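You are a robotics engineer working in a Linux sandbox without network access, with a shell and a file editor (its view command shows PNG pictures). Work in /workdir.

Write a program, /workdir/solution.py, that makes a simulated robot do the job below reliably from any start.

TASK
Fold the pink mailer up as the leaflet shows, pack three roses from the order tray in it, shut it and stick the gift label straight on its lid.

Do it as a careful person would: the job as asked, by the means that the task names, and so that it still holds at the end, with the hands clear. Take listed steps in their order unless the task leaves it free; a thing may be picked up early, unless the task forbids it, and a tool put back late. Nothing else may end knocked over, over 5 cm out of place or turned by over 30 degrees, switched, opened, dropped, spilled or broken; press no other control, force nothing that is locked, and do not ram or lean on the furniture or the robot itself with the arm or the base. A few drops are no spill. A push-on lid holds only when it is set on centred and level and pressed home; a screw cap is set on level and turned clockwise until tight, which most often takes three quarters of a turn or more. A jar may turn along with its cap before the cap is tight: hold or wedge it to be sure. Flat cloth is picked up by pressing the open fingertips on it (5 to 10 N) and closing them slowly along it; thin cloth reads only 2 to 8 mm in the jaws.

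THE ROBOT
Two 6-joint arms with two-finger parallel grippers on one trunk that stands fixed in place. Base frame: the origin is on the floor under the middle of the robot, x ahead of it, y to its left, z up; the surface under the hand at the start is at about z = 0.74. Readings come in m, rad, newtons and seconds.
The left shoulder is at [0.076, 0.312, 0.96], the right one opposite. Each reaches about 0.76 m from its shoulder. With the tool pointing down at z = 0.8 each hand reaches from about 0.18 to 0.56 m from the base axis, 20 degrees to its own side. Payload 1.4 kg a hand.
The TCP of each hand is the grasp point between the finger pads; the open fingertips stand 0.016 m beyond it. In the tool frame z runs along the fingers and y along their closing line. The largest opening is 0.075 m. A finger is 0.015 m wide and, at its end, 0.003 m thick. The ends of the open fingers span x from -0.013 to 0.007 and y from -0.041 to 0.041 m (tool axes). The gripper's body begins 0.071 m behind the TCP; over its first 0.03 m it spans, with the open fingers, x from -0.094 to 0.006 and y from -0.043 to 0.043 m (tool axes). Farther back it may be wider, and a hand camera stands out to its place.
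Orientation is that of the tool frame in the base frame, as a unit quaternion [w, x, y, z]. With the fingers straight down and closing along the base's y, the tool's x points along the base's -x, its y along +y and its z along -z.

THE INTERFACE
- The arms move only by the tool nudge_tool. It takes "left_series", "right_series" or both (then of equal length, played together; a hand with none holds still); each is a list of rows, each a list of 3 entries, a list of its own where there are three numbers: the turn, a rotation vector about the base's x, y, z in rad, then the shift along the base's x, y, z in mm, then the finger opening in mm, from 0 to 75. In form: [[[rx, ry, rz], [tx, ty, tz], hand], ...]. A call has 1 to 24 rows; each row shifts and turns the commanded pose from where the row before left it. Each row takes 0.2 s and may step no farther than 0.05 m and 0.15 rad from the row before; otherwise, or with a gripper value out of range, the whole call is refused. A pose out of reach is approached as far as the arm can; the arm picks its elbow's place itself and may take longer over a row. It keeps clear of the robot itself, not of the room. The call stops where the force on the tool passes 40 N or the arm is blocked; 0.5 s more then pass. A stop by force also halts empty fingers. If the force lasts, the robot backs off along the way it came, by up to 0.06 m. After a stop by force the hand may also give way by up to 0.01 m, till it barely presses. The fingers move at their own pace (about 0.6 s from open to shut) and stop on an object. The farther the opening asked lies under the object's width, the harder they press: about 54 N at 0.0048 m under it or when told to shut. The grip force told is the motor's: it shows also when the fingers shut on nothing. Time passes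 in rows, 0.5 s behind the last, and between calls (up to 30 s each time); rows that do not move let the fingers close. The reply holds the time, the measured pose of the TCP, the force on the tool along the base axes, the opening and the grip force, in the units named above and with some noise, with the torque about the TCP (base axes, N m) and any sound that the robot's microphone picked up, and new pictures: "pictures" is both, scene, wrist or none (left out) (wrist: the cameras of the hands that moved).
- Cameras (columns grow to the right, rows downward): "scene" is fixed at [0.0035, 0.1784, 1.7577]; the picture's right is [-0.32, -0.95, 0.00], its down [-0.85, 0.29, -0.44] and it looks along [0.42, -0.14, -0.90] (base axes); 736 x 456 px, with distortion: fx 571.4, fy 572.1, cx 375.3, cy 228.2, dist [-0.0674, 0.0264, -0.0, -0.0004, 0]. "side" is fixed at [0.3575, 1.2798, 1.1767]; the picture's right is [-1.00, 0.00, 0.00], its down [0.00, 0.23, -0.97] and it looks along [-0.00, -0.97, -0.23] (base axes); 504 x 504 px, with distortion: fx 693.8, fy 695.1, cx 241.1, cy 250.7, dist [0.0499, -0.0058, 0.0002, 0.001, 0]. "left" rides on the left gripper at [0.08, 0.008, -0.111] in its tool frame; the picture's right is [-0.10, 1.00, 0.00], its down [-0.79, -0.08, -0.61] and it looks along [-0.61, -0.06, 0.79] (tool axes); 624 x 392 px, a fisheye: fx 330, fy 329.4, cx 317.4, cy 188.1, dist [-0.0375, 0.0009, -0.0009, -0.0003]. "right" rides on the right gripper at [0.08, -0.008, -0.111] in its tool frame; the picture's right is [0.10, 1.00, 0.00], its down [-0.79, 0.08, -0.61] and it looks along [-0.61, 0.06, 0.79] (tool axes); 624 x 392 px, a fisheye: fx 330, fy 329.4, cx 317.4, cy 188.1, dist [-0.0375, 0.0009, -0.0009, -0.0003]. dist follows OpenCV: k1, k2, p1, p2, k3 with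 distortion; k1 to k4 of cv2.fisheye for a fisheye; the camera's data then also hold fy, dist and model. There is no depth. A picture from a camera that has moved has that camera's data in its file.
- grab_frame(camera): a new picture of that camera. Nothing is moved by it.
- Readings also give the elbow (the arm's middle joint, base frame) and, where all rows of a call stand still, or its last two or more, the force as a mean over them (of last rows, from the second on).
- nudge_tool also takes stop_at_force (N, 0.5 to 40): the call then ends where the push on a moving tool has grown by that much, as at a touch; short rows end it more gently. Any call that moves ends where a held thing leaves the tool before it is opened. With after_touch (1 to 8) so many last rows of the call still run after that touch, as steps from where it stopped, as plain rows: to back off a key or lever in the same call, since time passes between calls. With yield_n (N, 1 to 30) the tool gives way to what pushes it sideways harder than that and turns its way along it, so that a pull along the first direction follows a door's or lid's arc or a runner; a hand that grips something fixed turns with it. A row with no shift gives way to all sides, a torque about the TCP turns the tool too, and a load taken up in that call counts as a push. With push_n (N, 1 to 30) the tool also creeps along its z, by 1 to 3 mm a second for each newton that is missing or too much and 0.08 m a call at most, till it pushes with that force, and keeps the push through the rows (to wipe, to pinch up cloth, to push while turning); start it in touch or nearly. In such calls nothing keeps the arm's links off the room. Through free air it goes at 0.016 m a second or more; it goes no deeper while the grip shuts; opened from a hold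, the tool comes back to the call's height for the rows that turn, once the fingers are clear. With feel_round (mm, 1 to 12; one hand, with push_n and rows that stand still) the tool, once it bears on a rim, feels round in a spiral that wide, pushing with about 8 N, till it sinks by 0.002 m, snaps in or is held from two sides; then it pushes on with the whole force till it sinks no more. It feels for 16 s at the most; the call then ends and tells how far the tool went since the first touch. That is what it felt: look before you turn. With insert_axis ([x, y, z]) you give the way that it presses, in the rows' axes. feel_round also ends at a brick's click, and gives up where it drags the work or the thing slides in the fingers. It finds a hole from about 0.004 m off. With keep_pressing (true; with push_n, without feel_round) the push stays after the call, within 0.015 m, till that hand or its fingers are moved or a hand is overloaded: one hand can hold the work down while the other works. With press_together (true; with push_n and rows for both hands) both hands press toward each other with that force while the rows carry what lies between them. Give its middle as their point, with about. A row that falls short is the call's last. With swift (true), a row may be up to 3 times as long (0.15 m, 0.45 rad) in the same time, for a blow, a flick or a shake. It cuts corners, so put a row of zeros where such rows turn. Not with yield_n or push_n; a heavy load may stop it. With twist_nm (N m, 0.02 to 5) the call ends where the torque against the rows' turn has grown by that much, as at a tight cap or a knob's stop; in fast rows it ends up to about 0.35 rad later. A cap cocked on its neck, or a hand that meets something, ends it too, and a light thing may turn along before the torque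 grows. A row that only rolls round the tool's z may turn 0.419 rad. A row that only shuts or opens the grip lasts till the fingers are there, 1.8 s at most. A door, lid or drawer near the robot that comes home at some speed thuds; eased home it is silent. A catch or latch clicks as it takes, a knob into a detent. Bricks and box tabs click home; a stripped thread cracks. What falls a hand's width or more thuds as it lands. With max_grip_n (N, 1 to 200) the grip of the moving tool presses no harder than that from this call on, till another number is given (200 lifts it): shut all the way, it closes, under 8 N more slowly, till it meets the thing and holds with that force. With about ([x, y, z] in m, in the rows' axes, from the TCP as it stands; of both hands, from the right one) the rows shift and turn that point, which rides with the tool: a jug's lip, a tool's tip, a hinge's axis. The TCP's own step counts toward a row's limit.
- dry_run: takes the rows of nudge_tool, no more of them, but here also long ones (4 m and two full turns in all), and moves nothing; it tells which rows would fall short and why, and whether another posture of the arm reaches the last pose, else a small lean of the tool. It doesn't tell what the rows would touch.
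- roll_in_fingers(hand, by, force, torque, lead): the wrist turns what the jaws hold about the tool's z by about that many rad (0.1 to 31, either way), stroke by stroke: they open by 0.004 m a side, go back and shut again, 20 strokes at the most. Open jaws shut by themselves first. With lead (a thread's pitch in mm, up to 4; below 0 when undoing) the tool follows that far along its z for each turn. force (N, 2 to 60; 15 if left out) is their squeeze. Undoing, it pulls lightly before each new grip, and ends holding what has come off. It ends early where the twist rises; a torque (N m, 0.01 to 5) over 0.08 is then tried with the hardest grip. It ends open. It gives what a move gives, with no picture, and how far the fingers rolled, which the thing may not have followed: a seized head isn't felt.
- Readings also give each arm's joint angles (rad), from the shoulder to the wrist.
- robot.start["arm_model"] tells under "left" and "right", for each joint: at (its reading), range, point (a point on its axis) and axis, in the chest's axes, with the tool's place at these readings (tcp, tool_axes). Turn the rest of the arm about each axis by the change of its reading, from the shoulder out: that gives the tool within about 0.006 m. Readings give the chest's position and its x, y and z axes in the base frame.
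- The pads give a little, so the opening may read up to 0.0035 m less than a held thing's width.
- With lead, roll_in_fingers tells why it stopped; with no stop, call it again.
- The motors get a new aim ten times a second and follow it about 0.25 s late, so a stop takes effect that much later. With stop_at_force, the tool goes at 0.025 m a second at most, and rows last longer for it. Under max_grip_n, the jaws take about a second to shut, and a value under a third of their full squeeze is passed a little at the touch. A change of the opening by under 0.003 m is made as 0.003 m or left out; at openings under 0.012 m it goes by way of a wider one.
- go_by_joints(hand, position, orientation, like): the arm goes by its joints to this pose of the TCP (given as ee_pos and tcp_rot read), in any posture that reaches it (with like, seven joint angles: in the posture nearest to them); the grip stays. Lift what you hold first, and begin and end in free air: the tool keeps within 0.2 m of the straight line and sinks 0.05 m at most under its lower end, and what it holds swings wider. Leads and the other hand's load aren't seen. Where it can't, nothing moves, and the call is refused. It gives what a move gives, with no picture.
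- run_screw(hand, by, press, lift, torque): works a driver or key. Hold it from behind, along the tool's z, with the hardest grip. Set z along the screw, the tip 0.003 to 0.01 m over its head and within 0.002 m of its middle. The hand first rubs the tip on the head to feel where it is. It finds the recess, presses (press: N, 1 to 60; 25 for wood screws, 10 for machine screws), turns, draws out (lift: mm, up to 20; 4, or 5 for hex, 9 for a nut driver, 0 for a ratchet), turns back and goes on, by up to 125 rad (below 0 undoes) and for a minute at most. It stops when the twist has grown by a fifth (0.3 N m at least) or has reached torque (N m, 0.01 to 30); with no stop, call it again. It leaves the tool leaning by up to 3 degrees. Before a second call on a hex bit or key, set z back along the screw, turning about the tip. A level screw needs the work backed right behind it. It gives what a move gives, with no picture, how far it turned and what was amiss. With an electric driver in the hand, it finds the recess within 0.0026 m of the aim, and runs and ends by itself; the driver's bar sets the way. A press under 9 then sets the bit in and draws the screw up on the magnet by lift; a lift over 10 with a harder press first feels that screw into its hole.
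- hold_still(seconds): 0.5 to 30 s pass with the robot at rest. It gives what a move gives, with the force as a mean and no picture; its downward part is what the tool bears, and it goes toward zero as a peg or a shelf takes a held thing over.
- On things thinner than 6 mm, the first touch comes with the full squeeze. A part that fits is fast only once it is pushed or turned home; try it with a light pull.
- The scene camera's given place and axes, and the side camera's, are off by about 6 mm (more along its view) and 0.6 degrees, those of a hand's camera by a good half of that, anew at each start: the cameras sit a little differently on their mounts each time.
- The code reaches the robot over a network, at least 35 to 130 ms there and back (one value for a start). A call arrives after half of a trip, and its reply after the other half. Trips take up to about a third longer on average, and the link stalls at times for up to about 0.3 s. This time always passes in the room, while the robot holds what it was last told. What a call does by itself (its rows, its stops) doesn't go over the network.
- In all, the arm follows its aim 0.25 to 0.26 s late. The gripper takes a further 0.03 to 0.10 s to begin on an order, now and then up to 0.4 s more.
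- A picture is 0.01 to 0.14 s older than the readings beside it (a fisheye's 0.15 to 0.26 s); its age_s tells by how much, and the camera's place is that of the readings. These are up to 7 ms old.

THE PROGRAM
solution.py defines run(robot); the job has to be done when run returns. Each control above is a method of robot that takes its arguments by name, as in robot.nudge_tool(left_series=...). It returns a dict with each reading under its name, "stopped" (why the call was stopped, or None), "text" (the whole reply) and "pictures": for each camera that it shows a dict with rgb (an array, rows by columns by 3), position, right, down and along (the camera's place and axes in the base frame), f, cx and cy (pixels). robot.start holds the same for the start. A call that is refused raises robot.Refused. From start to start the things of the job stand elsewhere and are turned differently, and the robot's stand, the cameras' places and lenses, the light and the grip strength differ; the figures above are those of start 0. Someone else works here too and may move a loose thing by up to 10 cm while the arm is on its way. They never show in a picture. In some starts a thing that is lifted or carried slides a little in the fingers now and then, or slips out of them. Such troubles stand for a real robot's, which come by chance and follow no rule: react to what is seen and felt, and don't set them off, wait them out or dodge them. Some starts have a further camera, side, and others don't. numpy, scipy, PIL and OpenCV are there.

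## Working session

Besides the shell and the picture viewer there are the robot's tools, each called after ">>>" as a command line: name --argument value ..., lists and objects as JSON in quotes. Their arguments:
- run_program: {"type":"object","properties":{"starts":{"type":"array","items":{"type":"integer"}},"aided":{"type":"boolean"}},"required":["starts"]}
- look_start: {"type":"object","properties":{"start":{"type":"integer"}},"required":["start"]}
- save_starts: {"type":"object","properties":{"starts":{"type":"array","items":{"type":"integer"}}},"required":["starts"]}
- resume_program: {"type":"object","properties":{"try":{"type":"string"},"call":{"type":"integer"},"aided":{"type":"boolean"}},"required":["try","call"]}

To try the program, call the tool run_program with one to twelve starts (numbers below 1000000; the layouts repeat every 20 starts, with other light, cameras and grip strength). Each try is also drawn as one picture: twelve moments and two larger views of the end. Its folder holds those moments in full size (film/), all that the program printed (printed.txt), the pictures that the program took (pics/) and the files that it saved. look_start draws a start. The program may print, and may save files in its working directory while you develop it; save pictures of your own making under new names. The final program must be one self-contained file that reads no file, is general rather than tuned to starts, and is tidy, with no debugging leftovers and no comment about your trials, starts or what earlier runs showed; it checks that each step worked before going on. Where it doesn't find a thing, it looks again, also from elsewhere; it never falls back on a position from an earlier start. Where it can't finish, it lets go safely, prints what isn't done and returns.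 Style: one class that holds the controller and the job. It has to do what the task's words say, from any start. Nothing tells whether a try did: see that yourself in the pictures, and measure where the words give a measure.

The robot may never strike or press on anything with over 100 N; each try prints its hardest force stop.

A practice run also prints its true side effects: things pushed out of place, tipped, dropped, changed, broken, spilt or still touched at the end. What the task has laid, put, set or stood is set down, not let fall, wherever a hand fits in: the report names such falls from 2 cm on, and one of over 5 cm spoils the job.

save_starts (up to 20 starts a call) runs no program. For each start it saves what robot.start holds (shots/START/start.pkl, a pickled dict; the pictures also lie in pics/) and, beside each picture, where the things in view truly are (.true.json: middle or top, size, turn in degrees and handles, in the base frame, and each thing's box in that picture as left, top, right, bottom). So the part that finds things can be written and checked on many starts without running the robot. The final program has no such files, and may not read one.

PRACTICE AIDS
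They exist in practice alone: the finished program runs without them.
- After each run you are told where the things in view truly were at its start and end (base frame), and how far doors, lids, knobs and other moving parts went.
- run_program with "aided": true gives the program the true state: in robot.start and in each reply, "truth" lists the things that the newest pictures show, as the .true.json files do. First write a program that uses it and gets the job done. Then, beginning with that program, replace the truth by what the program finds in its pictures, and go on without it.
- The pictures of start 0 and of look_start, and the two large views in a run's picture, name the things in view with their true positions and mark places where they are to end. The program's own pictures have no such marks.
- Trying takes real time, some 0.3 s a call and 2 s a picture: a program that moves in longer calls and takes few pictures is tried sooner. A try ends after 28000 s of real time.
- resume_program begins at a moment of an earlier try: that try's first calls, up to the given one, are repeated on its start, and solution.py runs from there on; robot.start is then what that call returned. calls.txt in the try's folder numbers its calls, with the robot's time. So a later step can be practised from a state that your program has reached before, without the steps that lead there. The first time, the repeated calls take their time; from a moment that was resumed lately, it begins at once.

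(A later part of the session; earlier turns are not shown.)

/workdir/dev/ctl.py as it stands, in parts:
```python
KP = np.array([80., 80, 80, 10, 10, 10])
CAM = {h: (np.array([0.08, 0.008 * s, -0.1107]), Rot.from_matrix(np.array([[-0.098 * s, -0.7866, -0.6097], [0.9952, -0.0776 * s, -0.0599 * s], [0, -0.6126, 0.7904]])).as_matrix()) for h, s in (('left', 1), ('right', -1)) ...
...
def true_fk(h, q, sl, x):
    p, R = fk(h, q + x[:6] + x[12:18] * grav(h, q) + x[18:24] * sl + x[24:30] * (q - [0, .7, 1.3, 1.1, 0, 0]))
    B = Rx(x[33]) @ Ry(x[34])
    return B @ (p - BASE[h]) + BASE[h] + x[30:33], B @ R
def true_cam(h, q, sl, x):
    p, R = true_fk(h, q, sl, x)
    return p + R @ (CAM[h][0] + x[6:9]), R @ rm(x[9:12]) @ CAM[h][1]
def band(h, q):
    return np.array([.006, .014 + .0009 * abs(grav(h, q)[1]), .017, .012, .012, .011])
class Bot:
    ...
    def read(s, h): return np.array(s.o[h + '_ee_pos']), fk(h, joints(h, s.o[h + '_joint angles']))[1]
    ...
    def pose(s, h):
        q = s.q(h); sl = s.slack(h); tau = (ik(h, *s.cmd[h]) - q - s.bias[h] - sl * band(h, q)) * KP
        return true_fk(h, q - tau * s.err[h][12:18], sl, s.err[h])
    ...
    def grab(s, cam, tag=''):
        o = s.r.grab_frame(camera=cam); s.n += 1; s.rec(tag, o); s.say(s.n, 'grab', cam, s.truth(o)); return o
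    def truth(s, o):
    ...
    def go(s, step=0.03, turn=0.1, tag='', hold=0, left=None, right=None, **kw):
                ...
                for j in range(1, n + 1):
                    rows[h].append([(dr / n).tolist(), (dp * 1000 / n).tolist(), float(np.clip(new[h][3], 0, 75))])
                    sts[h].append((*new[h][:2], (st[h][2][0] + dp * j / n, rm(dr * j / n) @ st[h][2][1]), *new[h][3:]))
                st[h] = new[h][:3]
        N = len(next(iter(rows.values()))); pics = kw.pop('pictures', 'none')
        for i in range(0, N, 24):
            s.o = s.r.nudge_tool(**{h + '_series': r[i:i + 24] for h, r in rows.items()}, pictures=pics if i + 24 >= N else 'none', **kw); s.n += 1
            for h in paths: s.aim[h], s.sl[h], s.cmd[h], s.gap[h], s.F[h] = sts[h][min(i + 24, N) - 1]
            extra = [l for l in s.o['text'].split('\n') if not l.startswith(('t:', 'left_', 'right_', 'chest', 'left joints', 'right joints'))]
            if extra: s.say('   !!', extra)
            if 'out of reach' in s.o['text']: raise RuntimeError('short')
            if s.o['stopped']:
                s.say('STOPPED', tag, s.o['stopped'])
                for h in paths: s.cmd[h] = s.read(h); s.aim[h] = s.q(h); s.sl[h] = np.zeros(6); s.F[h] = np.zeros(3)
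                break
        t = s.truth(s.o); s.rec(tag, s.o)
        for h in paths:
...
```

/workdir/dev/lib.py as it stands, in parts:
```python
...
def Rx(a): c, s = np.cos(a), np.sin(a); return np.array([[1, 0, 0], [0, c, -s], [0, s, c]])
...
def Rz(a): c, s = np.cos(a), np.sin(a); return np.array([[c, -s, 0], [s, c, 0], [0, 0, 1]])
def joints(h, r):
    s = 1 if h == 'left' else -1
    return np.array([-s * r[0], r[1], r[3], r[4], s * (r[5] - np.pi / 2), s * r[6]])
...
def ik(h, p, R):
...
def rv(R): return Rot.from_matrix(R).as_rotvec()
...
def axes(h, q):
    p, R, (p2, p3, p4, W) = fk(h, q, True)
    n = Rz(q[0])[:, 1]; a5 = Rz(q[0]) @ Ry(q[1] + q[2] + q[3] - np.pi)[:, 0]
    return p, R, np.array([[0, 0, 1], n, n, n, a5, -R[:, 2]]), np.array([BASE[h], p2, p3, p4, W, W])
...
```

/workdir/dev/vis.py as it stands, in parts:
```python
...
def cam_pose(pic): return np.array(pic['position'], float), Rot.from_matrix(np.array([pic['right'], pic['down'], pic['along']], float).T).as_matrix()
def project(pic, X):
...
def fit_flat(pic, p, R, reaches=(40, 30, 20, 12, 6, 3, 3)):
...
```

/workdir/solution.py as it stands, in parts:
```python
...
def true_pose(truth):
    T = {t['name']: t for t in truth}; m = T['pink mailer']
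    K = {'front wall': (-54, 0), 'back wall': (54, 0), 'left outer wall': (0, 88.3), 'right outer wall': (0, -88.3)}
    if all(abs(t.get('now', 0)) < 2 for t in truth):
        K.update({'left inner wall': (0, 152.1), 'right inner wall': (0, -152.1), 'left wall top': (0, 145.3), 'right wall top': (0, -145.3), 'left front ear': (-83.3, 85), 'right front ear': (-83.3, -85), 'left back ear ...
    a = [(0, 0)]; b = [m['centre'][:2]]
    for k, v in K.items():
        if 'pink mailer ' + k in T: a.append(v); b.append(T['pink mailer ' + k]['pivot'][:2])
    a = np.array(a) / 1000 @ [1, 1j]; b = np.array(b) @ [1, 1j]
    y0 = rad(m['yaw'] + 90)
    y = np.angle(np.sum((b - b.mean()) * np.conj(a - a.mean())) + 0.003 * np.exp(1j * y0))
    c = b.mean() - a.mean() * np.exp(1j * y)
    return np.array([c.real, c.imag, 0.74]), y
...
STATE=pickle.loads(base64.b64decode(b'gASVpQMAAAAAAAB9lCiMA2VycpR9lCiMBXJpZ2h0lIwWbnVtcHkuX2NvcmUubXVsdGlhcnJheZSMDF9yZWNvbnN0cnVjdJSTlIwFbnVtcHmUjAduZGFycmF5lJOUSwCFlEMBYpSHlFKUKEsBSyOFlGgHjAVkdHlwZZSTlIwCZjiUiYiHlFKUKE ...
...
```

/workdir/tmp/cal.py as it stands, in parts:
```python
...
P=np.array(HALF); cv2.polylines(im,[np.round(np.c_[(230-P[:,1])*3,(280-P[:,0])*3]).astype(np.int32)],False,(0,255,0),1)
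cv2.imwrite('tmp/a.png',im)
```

```bash
cd /workdir && d=runs/$(ls runs | tail -1); cat $d/log.txt | cut -c1-260
```

```text
1 ap l tip=[-123.5, 39.2, 98.3] d=[-1.5, -0.8, -1.7] F=[-2, 5, 0] g=50.0 [0.375, -0.074, 0.741] y-3 t0 
1 ap r tip=[38.8, -21.9, 12.9] d=[-1.2, -1.9, -2.1] F=[0, 1, 1] g=0.0 
2 press r tip=[40.2, -14.0, 8.5] d=[0.2, 6.0, 5.5] F=[0, -1, 31] g=0.0 
3 ap l tip=[-122.1, 43.5, 11.4] d=[-3.1, 3.5, -0.6] F=[-1, -1, 2] g=50.0 
4 push l tip=[-109.5, 49.4, 0.8] d=[1.5, 9.4, 0.8] F=[-14, 6, 3] g=50.8 [0.375, -0.074, 0.742] y-3 t0 
5 arc5 l tip=[-102.3, 53.4, 1.5] d=[8.4, 13.4, -3.4] F=[-11, 2, -4] g=50.8 [0.38, -0.075, 0.742] y-5 t0 fw=0.7 
6 arc10 l tip=[-102.3, 53.6, 2.7] d=[7.9, 13.6, -7.2] F=[-10, 3, -4] g=50.8 fw=1.9 
7 arc15 l tip=[-101.8, 54.3, 6.3] d=[7.3, 14.3, -8.5] F=[-11, 2, -3] g=50.8 fw=5.6 
8 f10 l tip=[-101.6, 52.5, 7.3] d=[7.5, 12.5, -7.4] F=[-9, 2, -3] g=50.7 fw=6.2 
9 f8 l tip=[-81.7, 45.3, 16.5] d=[27.4, 5.3, 1.8] F=[0, 0, -3] g=50.0 [0.381, -0.075, 0.741] y-5 t0 fw=0.2 row=0.2 
10 ap l tip=[-117.2, 45.9, 12.9] d=[1.8, 5.9, 0.9] F=[-1, 0, 1] g=50.0 fw=0.2 row=0.2 
11 push l tip=[-102.8, 50.0, 0.2] d=[8.2, 10.0, 0.2] F=[-11, 4, 3] g=50.7 [0.381, -0.075, 0.742] y-5 t0 row=0.2 
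12 arc10 l tip=[-101.8, 50.0, 2.6] d=[8.4, 10.0, -7.3] F=[-10, 1, -3] g=50.8 fw=1.6 row=0.2 
13 arc20 l tip=[-100.6, 50.7, 11.1] d=[7.0, 10.7, -8.4] F=[-11, 2, -4] g=50.8 [0.381, -0.075, 0.742] y-6 t1 bw=0.8 fw=7.7 row=0.2 
14 arc30 l tip=[-98.3, 53.0, 15.7] d=[5.0, 13.0, -12.8] F=[-9, 2, -2] g=50.8 [0.382, -0.074, 0.744] y-6 t2 bw=2.1 fw=8.8 low=0.4 row=0.3 
15 off l tip=[-126.5, 44.5, 46.3] d=[-1.5, 4.5, -3.7] F=[2, -4, -2] g=50.0 [0.383, -0.074, 0.741] y-7 t0 l=-0.2 row=0.4 
```

```bash
cd /workdir && cat > tmp/t.py <<'E'
import sys; sys.path.insert(0,'dev')
exec(open('dev/lib.py').read()+open('dev/vis.py').read()+open('dev/ctl.py').read())
for run in ('010','011','013'):
  L=pickle.load(open(f'runs/{run}_start5/log.pkl','rb'))
  for l in L:
    for h,pic in l['pictures'].items():
        if h+'_ee_pos' not in l or l['tag'] not in('push','ap'): continue
        s=l['state']; q=joints(h,l[h+'_joint angles']); qc=ik(h,*s['cmd'][h]); sl=np.clip((qc-q-s['bias'][h])/band(h,q),-1,1)
        p,R=true_cam(h,q,sl,s['err'][h]); pb,Rb=s['M'].T@(p-s['c']),s['M'].T@R
        p2,R2,n,res=fit_flat(pic,pb,Rb,(12,6,3,3))
        _,_,A,O=axes(h,q); J=np.hstack([np.cross(A,p-O),A]).T
        dq=np.linalg.solve(J,np.r_[s['M']@(p2-pb),s['M']@rv(R2@Rb.T)])
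        print(run,h[0],l['tag'],n,round(res,2),'dq',np.round(dq*1e3),'tau',np.round((qc-q-s['bias'][h])*KP,2))
print(s['err']['left'][12:24],s['err']['right'][12:24])
E
python3 tmp/t.py; cat dev/calib.py dev/e3.py
```

```text
010 r ap 164 0.18 dq [ 1. -4.  6. -2. -1.  0.] tau [-0.26  1.02  2.18 -0.21  0.16  0.1 ]
010 l ap 211 0.18 dq [ 5.  2. -8.  8. -0.  2.] tau [ 0.26  1.75 -2.16 -0.06 -0.12  0.07]
010 r push 154 0.23 dq [  0. -10.   7.   2.   2.  -2.] tau [ 0.54  7.08  3.69 -1.62 -0.35  0.22]
010 l push 109 0.15 dq [ 5. -2. -3. 16. 11. -3.] tau [-1.32  2.41 -1.6  -0.49 -0.5   0.19]
011 r ap 182 0.18 dq [ 1. -5.  7. -3. -2. -3.] tau [-0.45  1.56  1.27 -0.11  0.18  0.1 ]
011 l ap 251 0.18 dq [ 4.  2. -9.  9.  0.  2.] tau [ 0.26  1.75 -2.16 -0.06 -0.12  0.07]
011 r push 170 0.21 dq [  2. -11.   8.   6.   2.  -4.] tau [ 0.54  8.09  3.92 -1.78 -0.3   0.24]
011 l push 133 0.19 dq [ 3.  0. -3. 12.  1. -1.] tau [-2.29  2.12 -2.13 -0.83 -1.    0.29]
011 l ap 130 0.19 dq [ 2. -1.  2. -1.  1. -4.] tau [-0.06  1.99  0.19 -0.13  0.11  0.1 ]
013 r ap 139 0.15 dq [ 2.  3. -4.  8.  2.  0.] tau [-0.16  1.34  0.71 -0.08  0.16  0.06]
013 l ap 160 0.14 dq [ 0.  4. -8.  8.  2. -2.] tau [-0.31  1.6  -1.7  -0.11 -0.11  0.05]
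013 l push 136 0.16 dq [ 1. -1. -2.  9.  2.  1.] tau [-1.13  1.62 -2.25 -0.66 -0.46  0.22]
013 l push 126 0.17 dq [ 4. -1. -3. 12. -1. -1.] tau [-1.87  2.   -2.4  -0.57 -0.82  0.25]
[ 0.     -0.0001  0.0005  0.0081  0.0087 -0.     -0.0031 -0.002  -0.0011 -0.001  -0.0004 -0.001 ] [-0.      0.0009  0.0018  0.0074  0.0228 -0.     -0.0036 -0.002  -0.0009 -0.0017 -0.0013 -0.0013]
exec(open('dev/lib.py').read()); exec(open('dev/vis.py').read()); exec(open('dev/ctl.py').read())
D=pickle.load(open('tmp/cal.pkl','rb')); out={}
for (r,h),L in D.items():
    Q=np.array([l['q'] for l in L]);E=np.array([l['qc']-l['q'] for l in L])[1:];dq=np.diff(Q,axis=0); bias=[]
    for j in range(6):
        k=np.abs(dq[:,j])>0.03; bias.append(np.linalg.lstsq(np.c_[np.sign(dq[k,j]),np.ones(k.sum())],E[k,j])[0][1])
    bias=np.array(bias)*[0,1,1,.7,0,0]
    L=[l for l in L if l['e']<0.5 and l['n']>100]
    def res(x):
        o=[]
        for l in L:
            P,RR=true_cam(h,l['q'],np.clip((l['qc']-l['q']-bias)/band(h,l['q']),-1,1),x)
            o.append(np.r_[(P+RR[:,2]*.2-l['p']-l['R'][:,2]*.2)/.0004,deg(rv(RR@l['R'].T))/.1])
        return np.r_[np.ravel(o),(x-E0)/ESD]
    s=least_squares(res,E0,x_scale=ESD); print(r,h,np.std(s.fun[:-35]),np.round(s.x*1000,1).tolist())
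    d=out.setdefault(r,dict(err={},bias={})); d['err'][h]=s.x; d['bias'][h]=bias
pickle.dump(out,open('dev/cal_states.pkl','wb'))
def run(robot):
    b = Bot(robot); A = np.array
    m = [t for t in robot.start['truth'] if t['name'] == 'pink mailer'][0]; c = A(m['centre'])
    rng = np.random.default_rng(1)
    park = {'left': (A([0.28, 0.42, 0.97]), R0, 0), 'right': (A([0.28, -0.42, 0.97]), R0, 0)}
    b.go(**park)
    for h in ('right', 'left'):
        P = []
        while len(P) < 20:
            R = Rz(rng.uniform(-3, 3)) @ Ry(rng.uniform(-0.4, 0.6)) @ Rx(rng.uniform(-0.6, 0.6)) @ R0
            look = R @ A([-0.3, 0, 0.95])
            cam = c + rng.uniform(-0.05, 0.05, 3) * [1, 1, 0] - look * rng.uniform(0.2, 0.36)
            p = cam - R @ A([0.08, 0, -0.111])
            W = p - R @ TOOL
            if margin(h, p, R) < 0.12 or p[2] < 0.82 or max(p[0], W[0], cam[0]) > c[0] + 0.13 or min(p[0], W[0], cam[0]) < 0.2: continue
            P.append((p, R, ik(h, p, R)))
        q = joints(h, b.o[h + '_joint angles'])
        while P:
            i = int(np.argmin([np.abs(x[2] - q).max() for x in P])); p, R, q1 = P.pop(i)
            b.go(**{h: [(*fk(h, q + (q1 - q) * t), 0) for t in (0.33, 0.66, 1)]}, hold=4, pictures='wrist', tag='cal')
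            q = q1
        q1 = ik(h, *park[h][:2])
        b.go(**{h: [(*fk(h, q + (q1 - q) * t), 0) for t in (0.33, 0.66, 1)]})
    b.grab('scene')
    b.save()
```

```bash
mkdir -p /workdir/src && cd /workdir && cat > src/a_head.py <<'E'
"""Folds the pink mailer, packs three roses in it, shuts it and sticks the gift label on its lid.

Poses of the robot are in metres in the base frame. Places on the mailer are in millimetres in its own frame:
u toward the lid, v to the left, z up from the table. Angles of creases and of the hands are in degrees.
A hand's side is +1 (left) or -1 (right); its moves are written for the left hand and mirrored for the right.
"""
from collections import namedtuple
from itertools import product

import cv2
import numpy as np
from scipy.optimize import least_squares
from scipy.spatial.transform import Rotation

LEFT, RIGHT = 1, -1
FRONT, BACK = -1, 1
NAME = {LEFT: 'left', RIGHT: 'right'}
TABLE = 0.74

# The arm: joint ranges, motor stiffness, give behind the encoders, and the tool and camera on the wrist.
DOWN = np.diag([-1., 1., -1.])
TOOL = np.array([0.044, 0., 0.1663])
JOINT_LOW = np.array([-2.5, -1.535, 0.45, -1.535, -1.535, -2.059])
JOINT_HIGH = np.array([2.5, 2.059, 3.054, 1.535, 1.535, 2.059])
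STIFFNESS = np.array([80., 80., 80., 10., 10., 10.])
GIVE = np.array([.0005, .0006, .0006, .004, .005, .004])
# Errors of the readings (usual value, spread): joint offsets, camera mount, sag, backlash, gains, stand.
ERROR = np.r_[np.zeros(18), -3.8e-3, -1.8e-3, -.7e-3, -1.2e-3, -1e-3, -1.4e-3, np.zeros(5), -.005, np.zeros(5)]
ERROR_SPREAD = np.r_[.01, .02, .02, .04, .025, .025, [.003] * 3, [.005] * 3, 1e-5, .002, .002, .01, .02, 1e-5,
                     [.001] * 6, [.004] * 6, [.007] * 3, .02, .02]

# The mailer's panels: the panel it hangs on, the way it points when flat, and its crease's distance that way.
CREASES = {('wall', FRONT): ('base', (-1, 0), 54.), ('wall', BACK): ('base', (1, 0), 54.),
           'lid': (('wall', BACK), (1, 0), 111.3), 'tuck': ('lid', (1, 0), 215.5)}
for _side in (LEFT, RIGHT):
    CREASES.update({('ear', FRONT, _side): (('wall', FRONT), (0, _side), 85.),
                    ('ear', BACK, _side): (('wall', BACK), (0, _side), 85.),
                    ('outer', _side): ('base', (0, _side), 88.3),
                    ('top', _side): (('outer', _side), (0, _side), 145.3),
                    ('inner', _side): (('top', _side), (0, _side), 152.1),
                    ('wing', _side): ('lid', (0, _side), 76.4)})

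# A point of a hand's path: where the fingertip is, the tool's axes, the opening, the force that it exerts,
# which fingertip is meant (+1 or -1 along the tool's y, 0 for their middle), and the mm per row on the way there.
Way = namedtuple('Way', 'point axes gap force finger speed')


class Packer:
    """The controller and the job."""

    class Failed(Exception):
        """A step could not be done."""

    def __init__(self, robot):
        self.robot = robot
        self.reply = robot.start
        self.error = {side: ERROR.copy() for side in NAME}
        self.droop = {side: np.zeros(6) for side in NAME}
        self.command, self.aim, self.heading, self.way, self.opening = {}, {}, {}, {}, {}
        for side in NAME:
            self.opening[side] = self.gap(side)
            self.resync(side)
        self.origin, self.yaw = np.array([0., 0., TABLE]), 0.
        self.fold = dict.fromkeys(CREASES, 0.)
        self.springback = 19.

    # ------------------------------------------------------------------ kinematics

    @staticmethod
    def rot(axis, angle):
        """Rotation by angle (rad) about the axis of that index."""
        c, s = np.cos(angle), np.sin(angle)
        return np.array([[[1, 0, 0], [0, c, -s], [0, s, c]], [[c, 0, s], [0, 1, 0], [-s, 0, c]],
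                         [[c, -s, 0], [s, c, 0], [0, 0, 1]]][axis])

    @staticmethod
    def matrix(vector):
        return cv2.Rodrigues(np.array(vector, float))[0]

    @staticmethod
    def vector(matrix):
        return Rotation.from_matrix(matrix).as_rotvec()

    @staticmethod
    def shoulder(side):
        return np.array([0.06, 0.3 * side, 0.96])

    def chain(self, side, q):
        """The TCP, the tool's axes, and each joint's axis and a point on it."""
        turn = self.rot(2, q[0])
        pitch = turn @ self.rot(1, q[1] + q[2] + q[3] - np.pi)
        upper = self.shoulder(side) + turn @ [0.02, 0, 0]
        elbow = upper + turn @ self.rot(1, q[1]) @ [0, 0, 0.264]
        fore = elbow + turn @ self.rot(1, q[1] + q[2] - np.pi / 2) @ [0.245, 0, 0.06]
        wrist = fore - 0.074 * pitch[:, 2]
        axes = pitch @ self.rot(0, q[4]) @ self.rot(2, q[5]) @ DOWN
        return (wrist + axes @ TOOL, axes, np.array([[0, 0, 1], *[turn[:, 1]] * 3, pitch[:, 0], -axes[:, 2]]),
                np.array([self.shoulder(side), upper, elbow, fore, wrist, wrist]))

    def solve(self, side, tcp, axes):
        """Joint angles for poses of the TCP (any leading dimensions); a stretched elbow where out of reach."""
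        wrist = tcp - axes @ TOOL - self.shoulder(side)
        turn = np.arctan2(wrist[..., 1], wrist[..., 0])
        c, s = np.cos(turn)[..., None], np.sin(turn)[..., None]
        m = axes @ DOWN
        ahead, across = c * m[..., 0, :] + s * m[..., 1, :], c * m[..., 1, :] - s * m[..., 0, :]
        pitch = np.arctan2(ahead[..., 2], m[..., 2, 2])
        x = np.hypot(wrist[..., 0], wrist[..., 1]) - 0.02 + 0.074 * np.sin(pitch)
        z = wrist[..., 2] + 0.074 * np.cos(pitch)
        upper, fore = 0.264, np.hypot(0.245, 0.06)
        bend = np.arccos(np.clip((x * x + z * z - upper ** 2 - fore ** 2) / (2 * upper * fore), -1, 1))
        lift = np.arctan2(x, z) - np.arctan2(fore * np.sin(bend), upper + fore * np.cos(bend))
        elbow = bend + np.arctan2(0.06, 0.245)
        return np.stack([turn, lift, elbow, pitch + np.pi - lift - elbow, -np.arcsin(np.clip(across[..., 2], -1, 1)),
                         np.arctan2(across[..., 0], across[..., 1])], -1)

    def jacobian(self, side, q):
        tcp, _, axis, point = self.chain(side, q)
        return np.hstack([np.cross(axis, tcp - point), axis]).T

    def weight(self, side, q):
        """Torque of the arm's weight about each joint."""
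        _, axes, axis, p = self.chain(side, q)
        middle = np.array([p[0], (p[1] + p[2]) / 2, (p[2] + p[3]) / 2, 0.2 * p[3] + 0.8 * p[4], p[4],
                           p[4] + axes @ [0.01, 0, 0.08]])
        mass = np.array([0, 1.47, 0.98, 0.47, 0.4, 0.6])[:, None]
        lever = np.cumsum((mass * middle)[::-1], 0)[::-1] - np.cumsum(mass[::-1], 0)[::-1] * p
        return 9.81 * (axis[:, 1] * lever[:, 0] - axis[:, 0] * lever[:, 1])

    def friction(self, side, q):
        """How far each moving joint trails its command."""
        return np.array([.005, .012 + .0008 * abs(self.weight(side, q)[1]), .0145, .01, .01, .009])

    def true_tool(self, side, q, heading, error):
        """Where the tool truly is at these readings."""
        q = (q + error[:6] + error[12:18] * self.weight(side, q) + error[18:24] * heading
             + error[24:30] * (q - [0, .7, 1.3, 1.1, 0, 0]))
        tcp, axes = self.chain(side, q)[:2]
        tilt = self.rot(0, error[33]) @ self.rot(1, error[34])
        return tilt @ (tcp - self.shoulder(side)) + self.shoulder(side) + error[30:33], tilt @ axes

    def true_camera(self, side, q, heading, error):
        tcp, axes = self.true_tool(side, q, heading, error)
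        mount = self.rot(2, np.pi / 2 + 0.0982 * side) @ self.rot(0, -0.6593)
        return tcp + axes @ (error[6:9] + [0.08, 0.008 * side, -0.1107]), axes @ self.matrix(error[9:12]) @ mount

    def joints_for(self, side, tcp, axes, heading):
        """The readings at which the tool truly has this pose."""
        ask, ask_axes = tcp, axes
        for _ in range(3):
            got, got_axes = self.true_tool(side, self.solve(side, ask, ask_axes), heading, self.error[side])
            ask, ask_axes = ask + tcp - got, axes @ got_axes.T @ ask_axes
        return self.solve(side, ask, ask_axes)

    # ------------------------------------------------------------------ readings

    def joints(self, side):
        r = self.reply[NAME[side] + '_joint angles']
        return np.array([-side * r[0], r[1], r[3], r[4], side * (r[5] - np.pi / 2), side * r[6]])

    def gap(self, side):
        return self.reply[NAME[side] + '_finger_gap'] * 1000

    def strain(self, side):
        """The joint angles less what the load bends them by, and where each joint stands in its play."""
        q = self.joints(side)
        lag = self.solve(side, *self.command[side]) - q - self.droop[side]
        friction = 1.2 * self.friction(side, q)
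        heading = np.clip(lag / friction, -1, 1)
        return q - (lag - heading * friction) * STIFFNESS * GIVE, heading

    def tool(self, side):
        return self.true_tool(side, *self.strain(side), self.error[side])

    def tip(self, side):
        """Where the working fingertip is, in the mailer's frame."""
        tcp, axes = self.tool(side)
        return self.to_mailer(tcp + axes @ [0, self.way[side].finger * self.gap(side) / 2000, 0.016])

    def to_base(self, point):
        return self.origin + np.asarray(point, float) @ self.rot(2, self.yaw).T / 1000

    def to_mailer(self, point):
        return (point - self.origin) @ self.rot(2, self.yaw) * 1000

    # ------------------------------------------------------------------ motion

    def at(self, side, point, turn=(0, 0, 0), gap=0, force=(0, 0, 0), finger=0, speed=30):
        """A Way in the mailer's frame; turn is the hand's spin and its lean toward +u and toward its own side."""
        frame, mirror = self.rot(2, self.yaw), np.array([1., side, 1.])
        spin, back, out = np.radians(turn)
        axes = frame @ self.matrix([-side * out, back, 0]) @ self.rot(2, side * spin) @ DOWN
        return Way(self.to_base(mirror * point), axes, gap, frame @ (mirror * force), side * finger, speed)

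    def resync(self, side):
        """Takes the measured pose as the commanded one, as the robot does at the start and after a stop."""
        q = self.joints(side)
        self.command[side] = (np.array(self.reply[NAME[side] + '_ee_pos']), self.chain(side, q)[1])
        self.aim[side], self.heading[side] = q, np.zeros(6)
        self.restart_path(side)

    def restart_path(self, side):
        tcp, axes = self.true_tool(side, self.aim[side], self.heading[side], self.error[side])
        self.way[side] = Way(tcp + 0.016 * axes[:, 2], axes, self.opening[side], np.zeros(3), 0, 30)

    def between(self, a, b, share):
        point, gap, force, finger = (x + (y - x) * share for x, y in
                                     ((a.point, b.point), (a.gap, b.gap), (a.force, b.force), (a.finger, b.finger)))
        return Way(point, self.matrix(self.vector(b.axes @ a.axes.T) * share) @ a.axes, gap, force, finger, b.speed)

    def row_count(self, a, b):
        turn = np.linalg.norm(self.vector(b.axes @ a.axes.T))
        return int(np.ceil(max(np.linalg.norm(b.point - a.point) * 1000 / b.speed, turn / min(0.13, 0.015 * b.speed),
                               np.linalg.norm(b.force - a.force) / 3, 0.1)))

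    def sample(self, paths):
        """Cuts the hands' paths into rows that are played together, easing into the last point."""
        steps, last = [], dict(self.way)
        legs = max(map(len, paths.values()))
        for k in range(legs):
            goal = {side: path[min(k, len(path) - 1)] for side, path in paths.items()}
            count = max(self.row_count(last[side], goal[side]) for side in paths)
            shares = np.arange(1., count + 1)
            if k == legs - 1 and count > 1 and max(way.speed for way in goal.values()) > 8:
                shares = np.r_[shares[:-1], count - 0.45, count - 0.15, count]
            steps += [{side: self.between(last[side], goal[side], share / count) for side in paths}
                      for share in shares]
            last = goal
        return steps

    def drive(self, side, way, state, final):
        """The command that puts the soft arm on this Way: led by the joints' friction and by the force asked."""
        aim, heading, _, opening, _ = state
        if abs(way.gap - opening) >= 3 and (way.gap >= 12 or way.gap == 0 or final):
            opening = way.gap
        arm = way.axes @ [0, way.finger * way.gap / 2000, 0.016]
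        q = self.joints_for(side, way.point - arm, way.axes, heading)
        new_heading = np.clip(heading + (q - aim) / 0.002, -1, 1)
        q = q - self.error[side][18:24] * (new_heading - heading)
        torque = self.jacobian(side, q).T @ np.r_[way.force, np.cross(arm, way.force)]
        lead = self.droop[side] + new_heading * self.friction(side, q) + torque * (1 / STIFFNESS + GIVE)
        command = self.chain(side, np.clip(q + lead, JOINT_LOW + 0.01, JOINT_HIGH - 0.01))[:2]
        return q, new_heading, command, opening, way

    def rows_for(self, steps):
        """The rows of nudge_tool for these steps, with the step's number and the hands' state after each row."""
        state = {side: (self.aim[side], self.heading[side], self.command[side], self.opening[side], self.way[side])
                 for side in steps[0]}
        rows = []
        for number, step in enumerate(steps):
            new = {side: self.drive(side, way, state[side], way.gap == steps[-1][side].gap)
                   for side, way in step.items()}
            shift = {side: new[side][2][0] - state[side][2][0] for side in step}
            turn = {side: self.vector(new[side][2][1] @ state[side][2][1].T) for side in step}
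            parts = int(np.ceil(max(max(np.linalg.norm(shift[side]) / 0.049, np.linalg.norm(turn[side]) / 0.148, 0.1)
                                    for side in step)))
            for share in np.arange(1, parts + 1) / parts:
                row, after = {}, {}
                for side in step:
                    tcp, axes = state[side][2]
                    command = (tcp + shift[side] * share, self.matrix(turn[side] * share) @ axes)
                    row[side] = [(turn[side] / parts).tolist(), (shift[side] * 1000 / parts).tolist(),
                                 float(np.clip(new[side][3], 0, 75))]
                    after[side] = (*new[side][:2], command, *new[side][3:])
                rows.append((row, number, after))
            state = new
        return rows

    def move(self, paths, hold=0, **options):
        """Plays the paths ({side: Ways}) together. Tells whether they ran to their ends."""
        steps = self.sample(paths)
        rows = self.rows_for(steps + steps[-1:] * hold)
        for first in range(0, len(rows), 24):
            batch = rows[first:first + 24]
            self.reply = self.robot.nudge_tool(
                **{NAME[side] + '_series': [row[side] for row, _, _ in batch] for side in paths}, **options)
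            for side, state in batch[-1][2].items():
                self.aim[side], self.heading[side], self.command[side], self.opening[side], self.way[side] = state
            if self.reply['stopped'] or 'out of reach' in self.reply['text']:
                for side in paths:
                    self.resync(side)
                return False
        return True

    def go(self, side, *ways, **options):
        return self.move({side: list(ways)}, **options)

    # ------------------------------------------------------------------ the mailer's shape

    def frame(self, panel, fold):
        """Rotation and shift that take a panel from the flat blank to its place at these crease angles."""
        if panel == 'base':
            return np.eye(3), np.zeros(3)
        parent, (u, v), distance = CREASES[panel]
        turn = self.matrix(np.radians(fold[panel]) * np.array([v, -u, 0]))
        pivot = np.array([u * distance, v * distance, 1.5])
        outer_turn, outer_shift = self.frame(parent, fold)
        return outer_turn @ turn, outer_turn @ (pivot - turn @ pivot) + outer_shift

    def spot(self, panel, point, changed=None):
        """Where a point of the flat blank is, with some creases at other angles than now."""
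        turn, shift = self.frame(panel, {**self.fold, **(changed or {})})
        return np.asarray(point, float) @ turn.T + shift

E
cat > src/z_dev.py <<'E'

import pickle, base64, traceback, time
np.set_printoptions(precision=3, suppress=True, linewidth=200)
TN = {'front wall': ('wall', FRONT), 'back wall': ('wall', BACK), 'lid': 'lid'}
for _s, _n in NAME.items():
    TN.update({_n + ' front ear': ('ear', FRONT, _s), _n + ' back ear': ('ear', BACK, _s), _n + ' outer wall': ('outer', _s), _n + ' wall top': ('top', _s), _n + ' inner wall': ('inner', _s), _n + ' lid wing': ('wing', _s)})
SHORT = {v: ''.join(w[0] for w in k.split()) for k, v in TN.items()}; SHORT['tuck'] = 'tk'
class Spy:
    def __init__(s, robot, dev): s.__dict__.update(r=robot, d=dev)
    def __getattr__(s, name):
        f = getattr(s.r, name)
        if name in ('start', 'Refused'): return f
        def call(**kw):
            o = f(**kw); s.d.n += 1; s.d.note(o)
            if name != 'dry_run':
                extra = [l for l in o['text'].split('\n') if not l.startswith(('t:', 'left_', 'right_', 'chest', 'left joints', 'right joints'))]
                if extra and name != 'grab_frame': s.d.say('   !!', str(extra)[:300])
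            return o
        return call
class Dev(Packer):
    def __init__(s, robot, state):
        s.txt = open('log.txt', 'w'); s.n = 0; s.log = []; s.true = {}; s.shown = {}; s.things = {}
        super().__init__(robot); s.robot = Spy(robot, s)
        if state: s.__dict__.update(state)
        s.note(robot.start)
    def say(s, *a): print(*a, file=s.txt, flush=True)
    def note(s, o):
        roses = []
        for t in o.get('truth') or []:
            s.things[t['name']] = t
            if t['name'] == 'rose': roses.append(t)
            if 'now' in t and t['name'].startswith('pink mailer '): s.true[TN.get(t['name'][12:], 'tuck')] = t['now']
        if roses: s.things['roses'] = roses
        if o.get('truth'): s.last_truth = o['truth']
    def news(s):
        now = {SHORT[k]: round(v) for k, v in s.true.items()}
        m = s.things.get('pink mailer')
        if m: now['box'] = (*np.round(s.to_mailer(np.array(m['centre']))[:2]).astype(int).tolist(), round(m['yaw'] + 90 - np.degrees(s.yaw)), m['tilt'])
        out = ' '.join(f'{k}={v}' for k, v in sorted(now.items()) if s.shown.get(k, 0) != v); s.shown = now
        return out
    def state(s): return pickle.loads(pickle.dumps({k: ({a: tuple(b) for a, b in v.items()} if k == 'way' else v) for k, v in s.__dict__.items() if k not in ('robot', 'reply', 'log', 'txt')}))
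    def mark(s, tag, **kw): s.log.append(dict(tag=tag, n=s.n, state=s.state(), reply={k: v for k, v in s.reply.items() if k != 'pictures'}, **kw))
    def move(s, paths, hold=0, tag='', **options):
        ok = super().move(paths, hold, **options); t = s.news()
        for h, p in paths.items():
            tip = s.tip(h); r = lambda x: np.round(x).astype(int).tolist()
            s.say(f"{s.n} {tag} {NAME[h][0]} {r(tip)} d={r(tip - s.to_mailer(p[-1].point))} F={r(np.array(s.reply[NAME[h] + '_contact_force']) @ s.rot(2, s.yaw))} g={s.gap(h):.1f} {t}".replace(', ', ',')); t = ''
        s.mark(tag); return ok
    def snap(s, cam, tag='snap'):
        o = s.robot.grab_frame(camera=cam); s.say(s.n, 'snap', cam, s.news()); s.mark(tag, pictures=dict(o['pictures'])); return o
    def sync(s):
        T = {t['name']: t for t in s.last_truth}; m = T.get('pink mailer') or s.things['pink mailer']
        K = {'front wall': (-54, 0), 'back wall': (54, 0), 'left outer wall': (0, 88.3), 'right outer wall': (0, -88.3)}
        a = [(0, 0)]; b = [m['centre'][:2]]
        for k, v in K.items():
            if 'pink mailer ' + k in T: a.append(v); b.append(T['pink mailer ' + k]['pivot'][:2])
        a = np.array(a) / 1000 @ [1, 1j]; b = np.array(b) @ [1, 1j]
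        y = np.angle(np.sum((b - b.mean()) * np.conj(a - a.mean())) + 0.003 * np.exp(1j * np.radians(m['yaw'] + 90)))
        c = b.mean() - a.mean() * np.exp(1j * y)
        s.origin, s.yaw = np.array([c.real, c.imag, 0.74]), y; s.fold.update(s.true)
def run(robot):
    st = pickle.loads(base64.b64decode(STATE))
    if st and 'way' in st: st['way'] = {k: Way(*v) for k, v in st['way'].items()}
    b = Exp(robot, st)
    if st and 'way' not in st:
        for h in NAME: b.restart_path(h)
    try: b.exp()
    except Exception: b.say(traceback.format_exc())
    pickle.dump(b.log, open('log.pkl', 'wb'))
E
cat > mk.py <<'E'
"""mk.py EXP [START | RUN CALL]"""
import sys, pickle, base64, glob
def source(): return ''.join(open(f).read() for f in sorted(glob.glob('/workdir/src/[a-y]_*.py')))
if __name__ == '__main__':
    st = None
    if len(sys.argv) == 3:
        c = pickle.load(open('/workdir/dev/cal_states.pkl', 'rb'))[int(sys.argv[2])]
        st = dict(error={1: c['err']['left'], -1: c['err']['right']}, droop={1: c['bias']['left'], -1: c['bias']['right']})
    if len(sys.argv) == 4:
        st = [l['state'] for l in pickle.load(open(glob.glob(f'/workdir/runs/{sys.argv[2]}*')[0] + '/log.pkl', 'rb')) if l['n'] == int(sys.argv[3])][-1]
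    src = source() + open('/workdir/src/z_dev.py').read() + open(f'/workdir/exp/{sys.argv[1]}.py').read() + f'\nSTATE = {base64.b64encode(pickle.dumps(st))!r}\n'
    compile(src, 'solution.py', 'exec'); open('/workdir/solution.py', 'w').write(src)
E
cat > lg <<'E'
#!/bin/bash
d=/workdir/runs/$(ls /workdir/runs | tail -1); echo $d; cut -c1-330 $d/log.txt
E
chmod +x lg; mkdir -p exp; cat > src/f_fold.py <<'E'
    # ------------------------------------------------------------------ folding

    def press_base(self, side, u, v, turn, push=22):
        self.go(side, self.at(side, (u, v, 90), turn), self.at(side, (u, v, 14), turn),
                self.at(side, (u, v, 3), turn, speed=4), self.at(side, (u, v, 3), turn, force=(0, 0, -push), speed=4))

    def release(self, side, rise=90):
        way = self.way[side]._replace(force=np.zeros(3), speed=6)
        self.go(side, way, way._replace(point=way.point + [0, 0, 0.012]),
                way._replace(point=way.point + [0, 0, rise / 1000], speed=25))

E
cat > exp/x1.py <<'E'
def cs(a): return np.cos(np.radians(a)), np.sin(np.radians(a))
class Exp(Dev):
    def ear_up(s, h, w):
        u = w * 76; T = (0, 0, 10); G = 50; N = 8
        def arc(a, f, p, r=49.5, speed=3):
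            c, n = cs(a); return s.at(h, (u, 85 + r * c, r * n), T, G, (0, -f * c - p * n, -f * n + p * c), 1, speed)
        s.go(h, s.at(h, (u, 143, 80), T, G, finger=1), s.at(h, (u, 143, 12), T, G, finger=1), hold=1, tag='ap'); s.snap(NAME[h])
        s.go(h, arc(0, 0, -2, 57), arc(0, 1, -2), *[arc(0, x, -2) for x in np.linspace(2, N, 5)], tag='push')
        for a in (15, 30, 45): s.go(h, *[arc(x, N, min(2.7, x / 7)) for x in (a - 10, a - 5, a)], tag='arc%d' % a)
        s.go(h, arc(40, 2, 1), s.at(h, (u, 145, 30), T, G, finger=1, speed=8), tag='off')
    def ear_grip(s, h, w):
        u = w * 94; a0 = s.true['ear', w, h]; G = 40
        def arc(a, lean, d, out=0, gap=G, p=2.5):
            c, n = cs(a); cl, sl = cs(lean)
            return s.at(h, (u, 85 + 49.5 * c + 1.5 * n - d * sl + out, 49.5 * n - d * cl), (0, 0, lean), gap, (0, -p * n, p * c), 1, 4)
        d0 = min(20, 49.5 * cs(a0)[1] - 1)
        s.go(h, arc(a0, 25, d0, 8, p=0), arc(a0, 25, d0, p=0), tag='in')
        s.go(h, *[arc(a0 + (72 - a0) * t, 25 - 7 * t, d0 + (32 - d0) * t ** .5) for t in np.linspace(0.1, 1, 10)], tag='up')
        s.go(h, arc(72, 18, 32, gap=20), arc(72, 18, 32, gap=12), arc(72, 18, 32, -1.5, gap=0), hold=3, tag='close'); s.snap(NAME[h])
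        w0 = s.way[h]; M = s.rot(2, s.yaw); piv = s.to_base((w * 54, 0, 1.5))
        def lift(a, k=1):
            Q = M @ s.rot(1, -w * np.radians(a)) @ M.T; Q2 = M @ s.rot(1, -w * np.radians(a * 0.5)) @ M.T
            return w0._replace(point=piv + Q @ (w0.point - piv), axes=Q2 @ w0.axes, force=k * Q @ (w0.force + [0, 0, min(9, a / 2)]))
        for a in (15, 30, 45, 60): s.go(h, lift(a - 7), lift(a), tag='lift%d' % a)
        s.snap('side')
        s.go(h, lift(52, .6), lift(42, 0), tag='back')
        x = lift(42, 0)._replace(gap=30)
        s.go(h, x, hold=2, tag='open')
        s.go(h, x._replace(point=x.point - x.axes[:, 2] * 0.07, speed=15), tag='out'); s.snap(NAME[h])
    def exp(s):
        s.sync()
        for w in (FRONT, BACK):
            s.press_base(RIGHT, w * 33, -15, (0, 0, 33))
            s.ear_up(LEFT, w)
            s.ear_grip(LEFT, w)
            s.release(RIGHT, 40)
        s.snap('side')
E
python3 mk.py x1 5; python3 -c "
exec(open('dev/lib.py').read()+open('dev/ctl.py').read())
print(CAM['left'][1], Rz(np.pi/2+.0982)@Rx(-.6593))"
```

```text
[[-0.098  -0.7866 -0.6097]
 [ 0.9952 -0.0775 -0.06  ]
 [-0.0001 -0.6126  0.7904]] [[-0.098  -0.7866 -0.6096]
 [ 0.9952 -0.0775 -0.0601]
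 [ 0.     -0.6126  0.7904]]
```

>>> run_program --starts '[5]' --aided true

```text
start 5: the program ran to its end; ended at 83 s after 45 calls; force stops 0; side effects: none; picture: runs/016_start5/film.png
truly, at the start (base frame, m): pink mailer middle [0.375, -0.074, 0.741], turned -93.0 degrees; rose middle [0.431, 0.299, 0.769], turned -173.0 degrees; pink mailer inside top [0.379, -0.075, 0.743], turned -93.0 degrees; rose middle [0.396, 0.232, 0.769], turned 117.0 degrees; rose middle [0.507, 0.288, 0.769], turned -103.0 degrees; gift label middle [0.42, -0.405, 0.815], turned -66.0 degrees; pink mailer front wall middle [0.293, -0.07, 0.741], turned to -0.0 degrees (shut 90.0, open 0.0); pink mailer right front ear middle [0.288, -0.178, 0.741], turned to -0.0 degrees (shut 90.0, open 0.0); pink mailer right outer wall middle [0.369, -0.191, 0.741], turned to 0.0 degrees (shut 90.0, open 0.0); pink mailer right wall top middle [0.367, -0.223, 0.741], turned to -0.0 degrees (shut 90.0, open 0.0); pink mailer right inner wall middle [0.365, -0.254, 0.741], turned to -0.0 degrees (shut 90.0, open 0.0); pink mailer back wall middle [0.458, -0.079, 0.741], turned to -0.0 degrees (shut 90.0, open 0.0); pink mailer right back ear middle [0.45, -0.187, 0.741], turned to 0.0 degrees (shut 90.0, open 0.0); pink mailer left front ear middle [0.3, 0.038, 0.741], turned to -0.0 degrees (shut 90.0, open 0.0); pink mailer left outer wall middle [0.381, 0.043, 0.741], turned to 0.0 degrees (shut 90.0, open 0.0); pink mailer left wall top middle [0.383, 0.074, 0.741], turned to -0.0 degrees (shut 90.0, open 0.0)
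truly, at the end (base frame, m): pink mailer middle [0.381, -0.077, 0.742], turned -95.0 degrees; rose middle [0.431, 0.299, 0.769], turned -173.0 degrees; pink mailer inside top [0.385, -0.078, 0.743], turned -95.0 degrees; rose middle [0.396, 0.232, 0.769], turned 117.0 degrees; rose middle [0.507, 0.288, 0.769], turned -103.0 degrees; gift label middle [0.42, -0.405, 0.815], turned -66.0 degrees; pink mailer back wall middle [0.463, -0.084, 0.741], turned to 0.0 degrees (shut 90.0, open 0.0); pink mailer left outer wall middle [0.391, 0.039, 0.746], turned to 9.1 degrees (shut 90.0, open 0.0); pink mailer front wall middle [0.3, -0.071, 0.747], turned to 10.8 degrees (shut 90.0, open 0.0); pink mailer left wall top middle [0.393, 0.07, 0.751], turned to 0.0 degrees (shut 90.0, open 0.0); pink mailer left back ear middle [0.471, 0.024, 0.742], turned to 0.0 degrees (shut 90.0, open 0.0); pink mailer left inner wall middle [0.396, 0.101, 0.756], turned to -0.0 degrees (shut 90.0, open 0.0); pink mailer right outer wall middle [0.372, -0.194, 0.742], turned to 0.0 degrees (shut 90.0, open 0.0); pink mailer left front ear middle [0.312, 0.028, 0.765], turned to 52.4 degrees (shut 90.0, open 0.0); pink mailer right back ear middle [0.453, -0.192, 0.742], turned to 0.0 degrees (shut 90.0, open 0.0); pink mailer lid middle [0.544, -0.091, 0.742], turned to -0.0 degrees (shut 90.0, open 0.0)
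truly, parts that move: pink mailer front wall turns from 90 (shut) to 0 (open) degrees: -0 at the start, -0 to 29.9 on the way, 10.8 at the end; pink mailer right front ear turns from 90 (shut) to 0 (open) degrees: -0 at the start, -0 to 0.1 on the way, 0.1 at the end; pink mailer right outer wall turns from 90 (shut) to 0 (open) degrees: 0 at the start, 0 to 0.1 on the way, 0 at the end; pink mailer right wall top turns from 90 (shut) to 0 (open) degrees: -0 at the start, -0 to -0 on the way, 0 at the end; pink mailer right inner wall turns from 90 (shut) to 0 (open) degrees: -0 at the start, -0 to -0 on the way, -0 at the end; pink mailer back wall turns from 90 (shut) to 0 (open) degrees: -0 at the start, -0 to -0 on the way, 0 at the end; pink mailer right back ear turns from 90 (shut) to 0 (open) degrees: 0 at the start, 0 to 0 on the way, 0 at the end; pink mailer left front ear turns from 90 (shut) to 0 (open) degrees: -0 at the start, -0 to 86 on the way, 52.4 at the end
```

```bash
cd /workdir && ./lg
```

```text
/workdir/runs/016_start5
1  r [-35,12,1] d=[-2,-3,-2] F=[0,0,24] g=0.0 box=(0,0,0,0)
2 ap l [-79,146,12] d=[-3,3,0] F=[0,0,2] g=52.0 
3 snap left 
4 push l [-78,134,0] d=[-2,-1,0] F=[-2,8,2] g=52.5 
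5 arc15 l [-79,134,10] d=[-3,1,-3] F=[-1,9,-2] g=52.5 lfe=12
6 arc30 l [-79,129,21] d=[-3,1,-3] F=[-1,8,-1] g=52.5 lfe=26
7 arc45 l [-79,119,35] d=[-3,-1,0] F=[-1,8,3] g=52.5 lfe=46
8 off l [-79,146,27] d=[-3,1,-3] F=[3,-2,-2] g=52.0 lfe=20
9 in l [-94,130,2] d=[0,4,0] F=[-2,3,2] g=41.0 
10 up l [-92,87,20] d=[2,-4,4] F=[-2,5,1] g=41.1 lfe=86
11 close l [-93,90,26] d=[1,0,9] F=[2,1,4] g=2.0 box=(1,-1,1,0) lfe=72
12 snap left 
13 lift15 l [-88,92,30] d=[0,2,3] F=[-6,5,-5] g=2.0 fw=8
14 lift30 l [-83,93,34] d=[-2,2,0] F=[-9,4,-6] g=2.0 box=(1,-2,1,0) fw=15 lfe=73
15 lift45 l [-74,94,37] d=[-2,4,-3] F=[-12,4,-6] g=2.0 box=(4,-3,-1,0) fw=22
16 lift60 l [-64,94,40] d=[-3,4,-3] F=[-14,4,-4] g=2.0 box=(6,-3,-2,0) fw=30 lfe=72
17 snap side lfe=73
18 back l [-73,93,37] d=[1,3,-2] F=[5,0,-1] g=2.0 fw=20 lfe=72
19 open l [-75,91,39] d=[-1,0,0] F=[-4,3,1] g=30.1 fw=11 lfe=80
20 out l [-52,111,99] d=[-3,-1,-3] F=[0,0,-2] g=29.9 lfe=52
21 snap left 
22  r [-29,12,39] d=[4,-3,-4] F=[-1,0,-3] g=0.0 box=(6,-2,-2,0)
23  r [33,14,1] d=[0,-1,-2] F=[-1,0,25] g=0.0 
24 ap l [74,142,14] d=[-2,-1,2] F=[-1,1,2] g=49.6 
25 snap left 
26 push l [72,139,0] d=[-4,5,0] F=[-2,8,4] g=50.3 
27 arc15 l [72,139,5] d=[-4,6,-8] F=[-1,9,-2] g=50.3 low=5
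28 arc30 l [72,137,13] d=[-4,9,-11] F=[0,9,-2] g=50.3 low=13
29 arc45 l [71,132,27] d=[-5,12,-8] F=[-1,10,3] g=50.3 low=28
30 off l [71,145,26] d=[-5,0,-4] F=[5,-3,-2] g=49.6 low=9
31 in l [92,136,2] d=[-2,1,1] F=[-5,2,0] g=39.8 
32 up l [96,72,27] d=[2,-20,10] F=[-7,5,1] g=39.8 
33 close l [93,75,19] d=[-1,-15,2] F=[7,-2,-1] g=0.0 
34 snap left 
35 lift15 l [85,62,58] d=[-4,-29,32] F=[4,-3,0] g=0.0 
36 lift30 l [60,58,61] d=[-21,-33,26] F=[5,-1,-1] g=0.0 
37 lift45 l [35,60,53] d=[-37,-30,12] F=[4,-2,-1] g=0.0 
38 lift60 l [12,68,40] d=[-49,-23,-3] F=[5,-2,-1] g=0.0 
39 snap side 
40 back l [72,86,42] d=[-2,-4,3] F=[-4,3,1] g=0.0 
41 open l [71,90,41] d=[-2,0,2] F=[-3,2,1] g=29.9 
42 out l [49,111,99] d=[0,-1,-2] F=[4,-3,0] g=29.9 
43 snap left 
44  r [34,15,41] d=[1,0,-2] F=[0,0,-2] g=0.0 
45 snap side 
```

```bash
cd /workdir && cat > tmp/t.py <<'E'
exec(open('dev/lib.py').read()+open('dev/vis.py').read()+open('dev/ctl.py').read())
L=pickle.load(open('runs/014_start5/log.pkl','rb')); ims=[]
for i,l in enumerate(L):
    if 'side' not in l['pictures']: continue
    pic=l['pictures']['side']; o=L[i-1]; s=o['state']; q=joints('left',o['left_joint angles']); p,R=true_fk('left',q,np.zeros(6),s['err']['left']); c,C=cam_pose(pic)
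    k=0.4; a=np.arange(-140,115,k); h=np.arange(290,-15,-k)
    ax=0 if not ims else 1
    X=np.zeros((len(h),len(a),3)); X[...,ax]=a[None]; X[...,2]=16-h[:,None]
    if ax==1: X[...,0]=np.where(h>100,-44,0)[:,None]
    uv=project(pic,(X@R.T/1000+p-c)@C).astype(np.float32); im=cv2.remap(pic['rgb'][...,::-1].copy(),uv[...,0],uv[...,1],cv2.INTER_CUBIC)
    im=np.uint8(255*(im/255.)**0.55)
    for x in range(-140,115,20): cv2.line(im,(int((x+140)/k),0),(int((x+140)/k),2000),(0,160,0) if x else (0,0,255)); cv2.putText(im,str(x),(int((x+140)/k)+1,12),0,0.4,(0,0,255))
    for y in range(0,290,20): cv2.line(im,(0,int((290-y)/k)),(2000,int((290-y)/k)),(0,160,0)); cv2.putText(im,str(y),(1,int((290-y)/k)-2),0,0.4,(0,0,255))
    ims.append(im)
cv2.imwrite('tmp/a.png',np.hstack(ims))
E
python3 tmp/t.py
```

```text
(no output)
```

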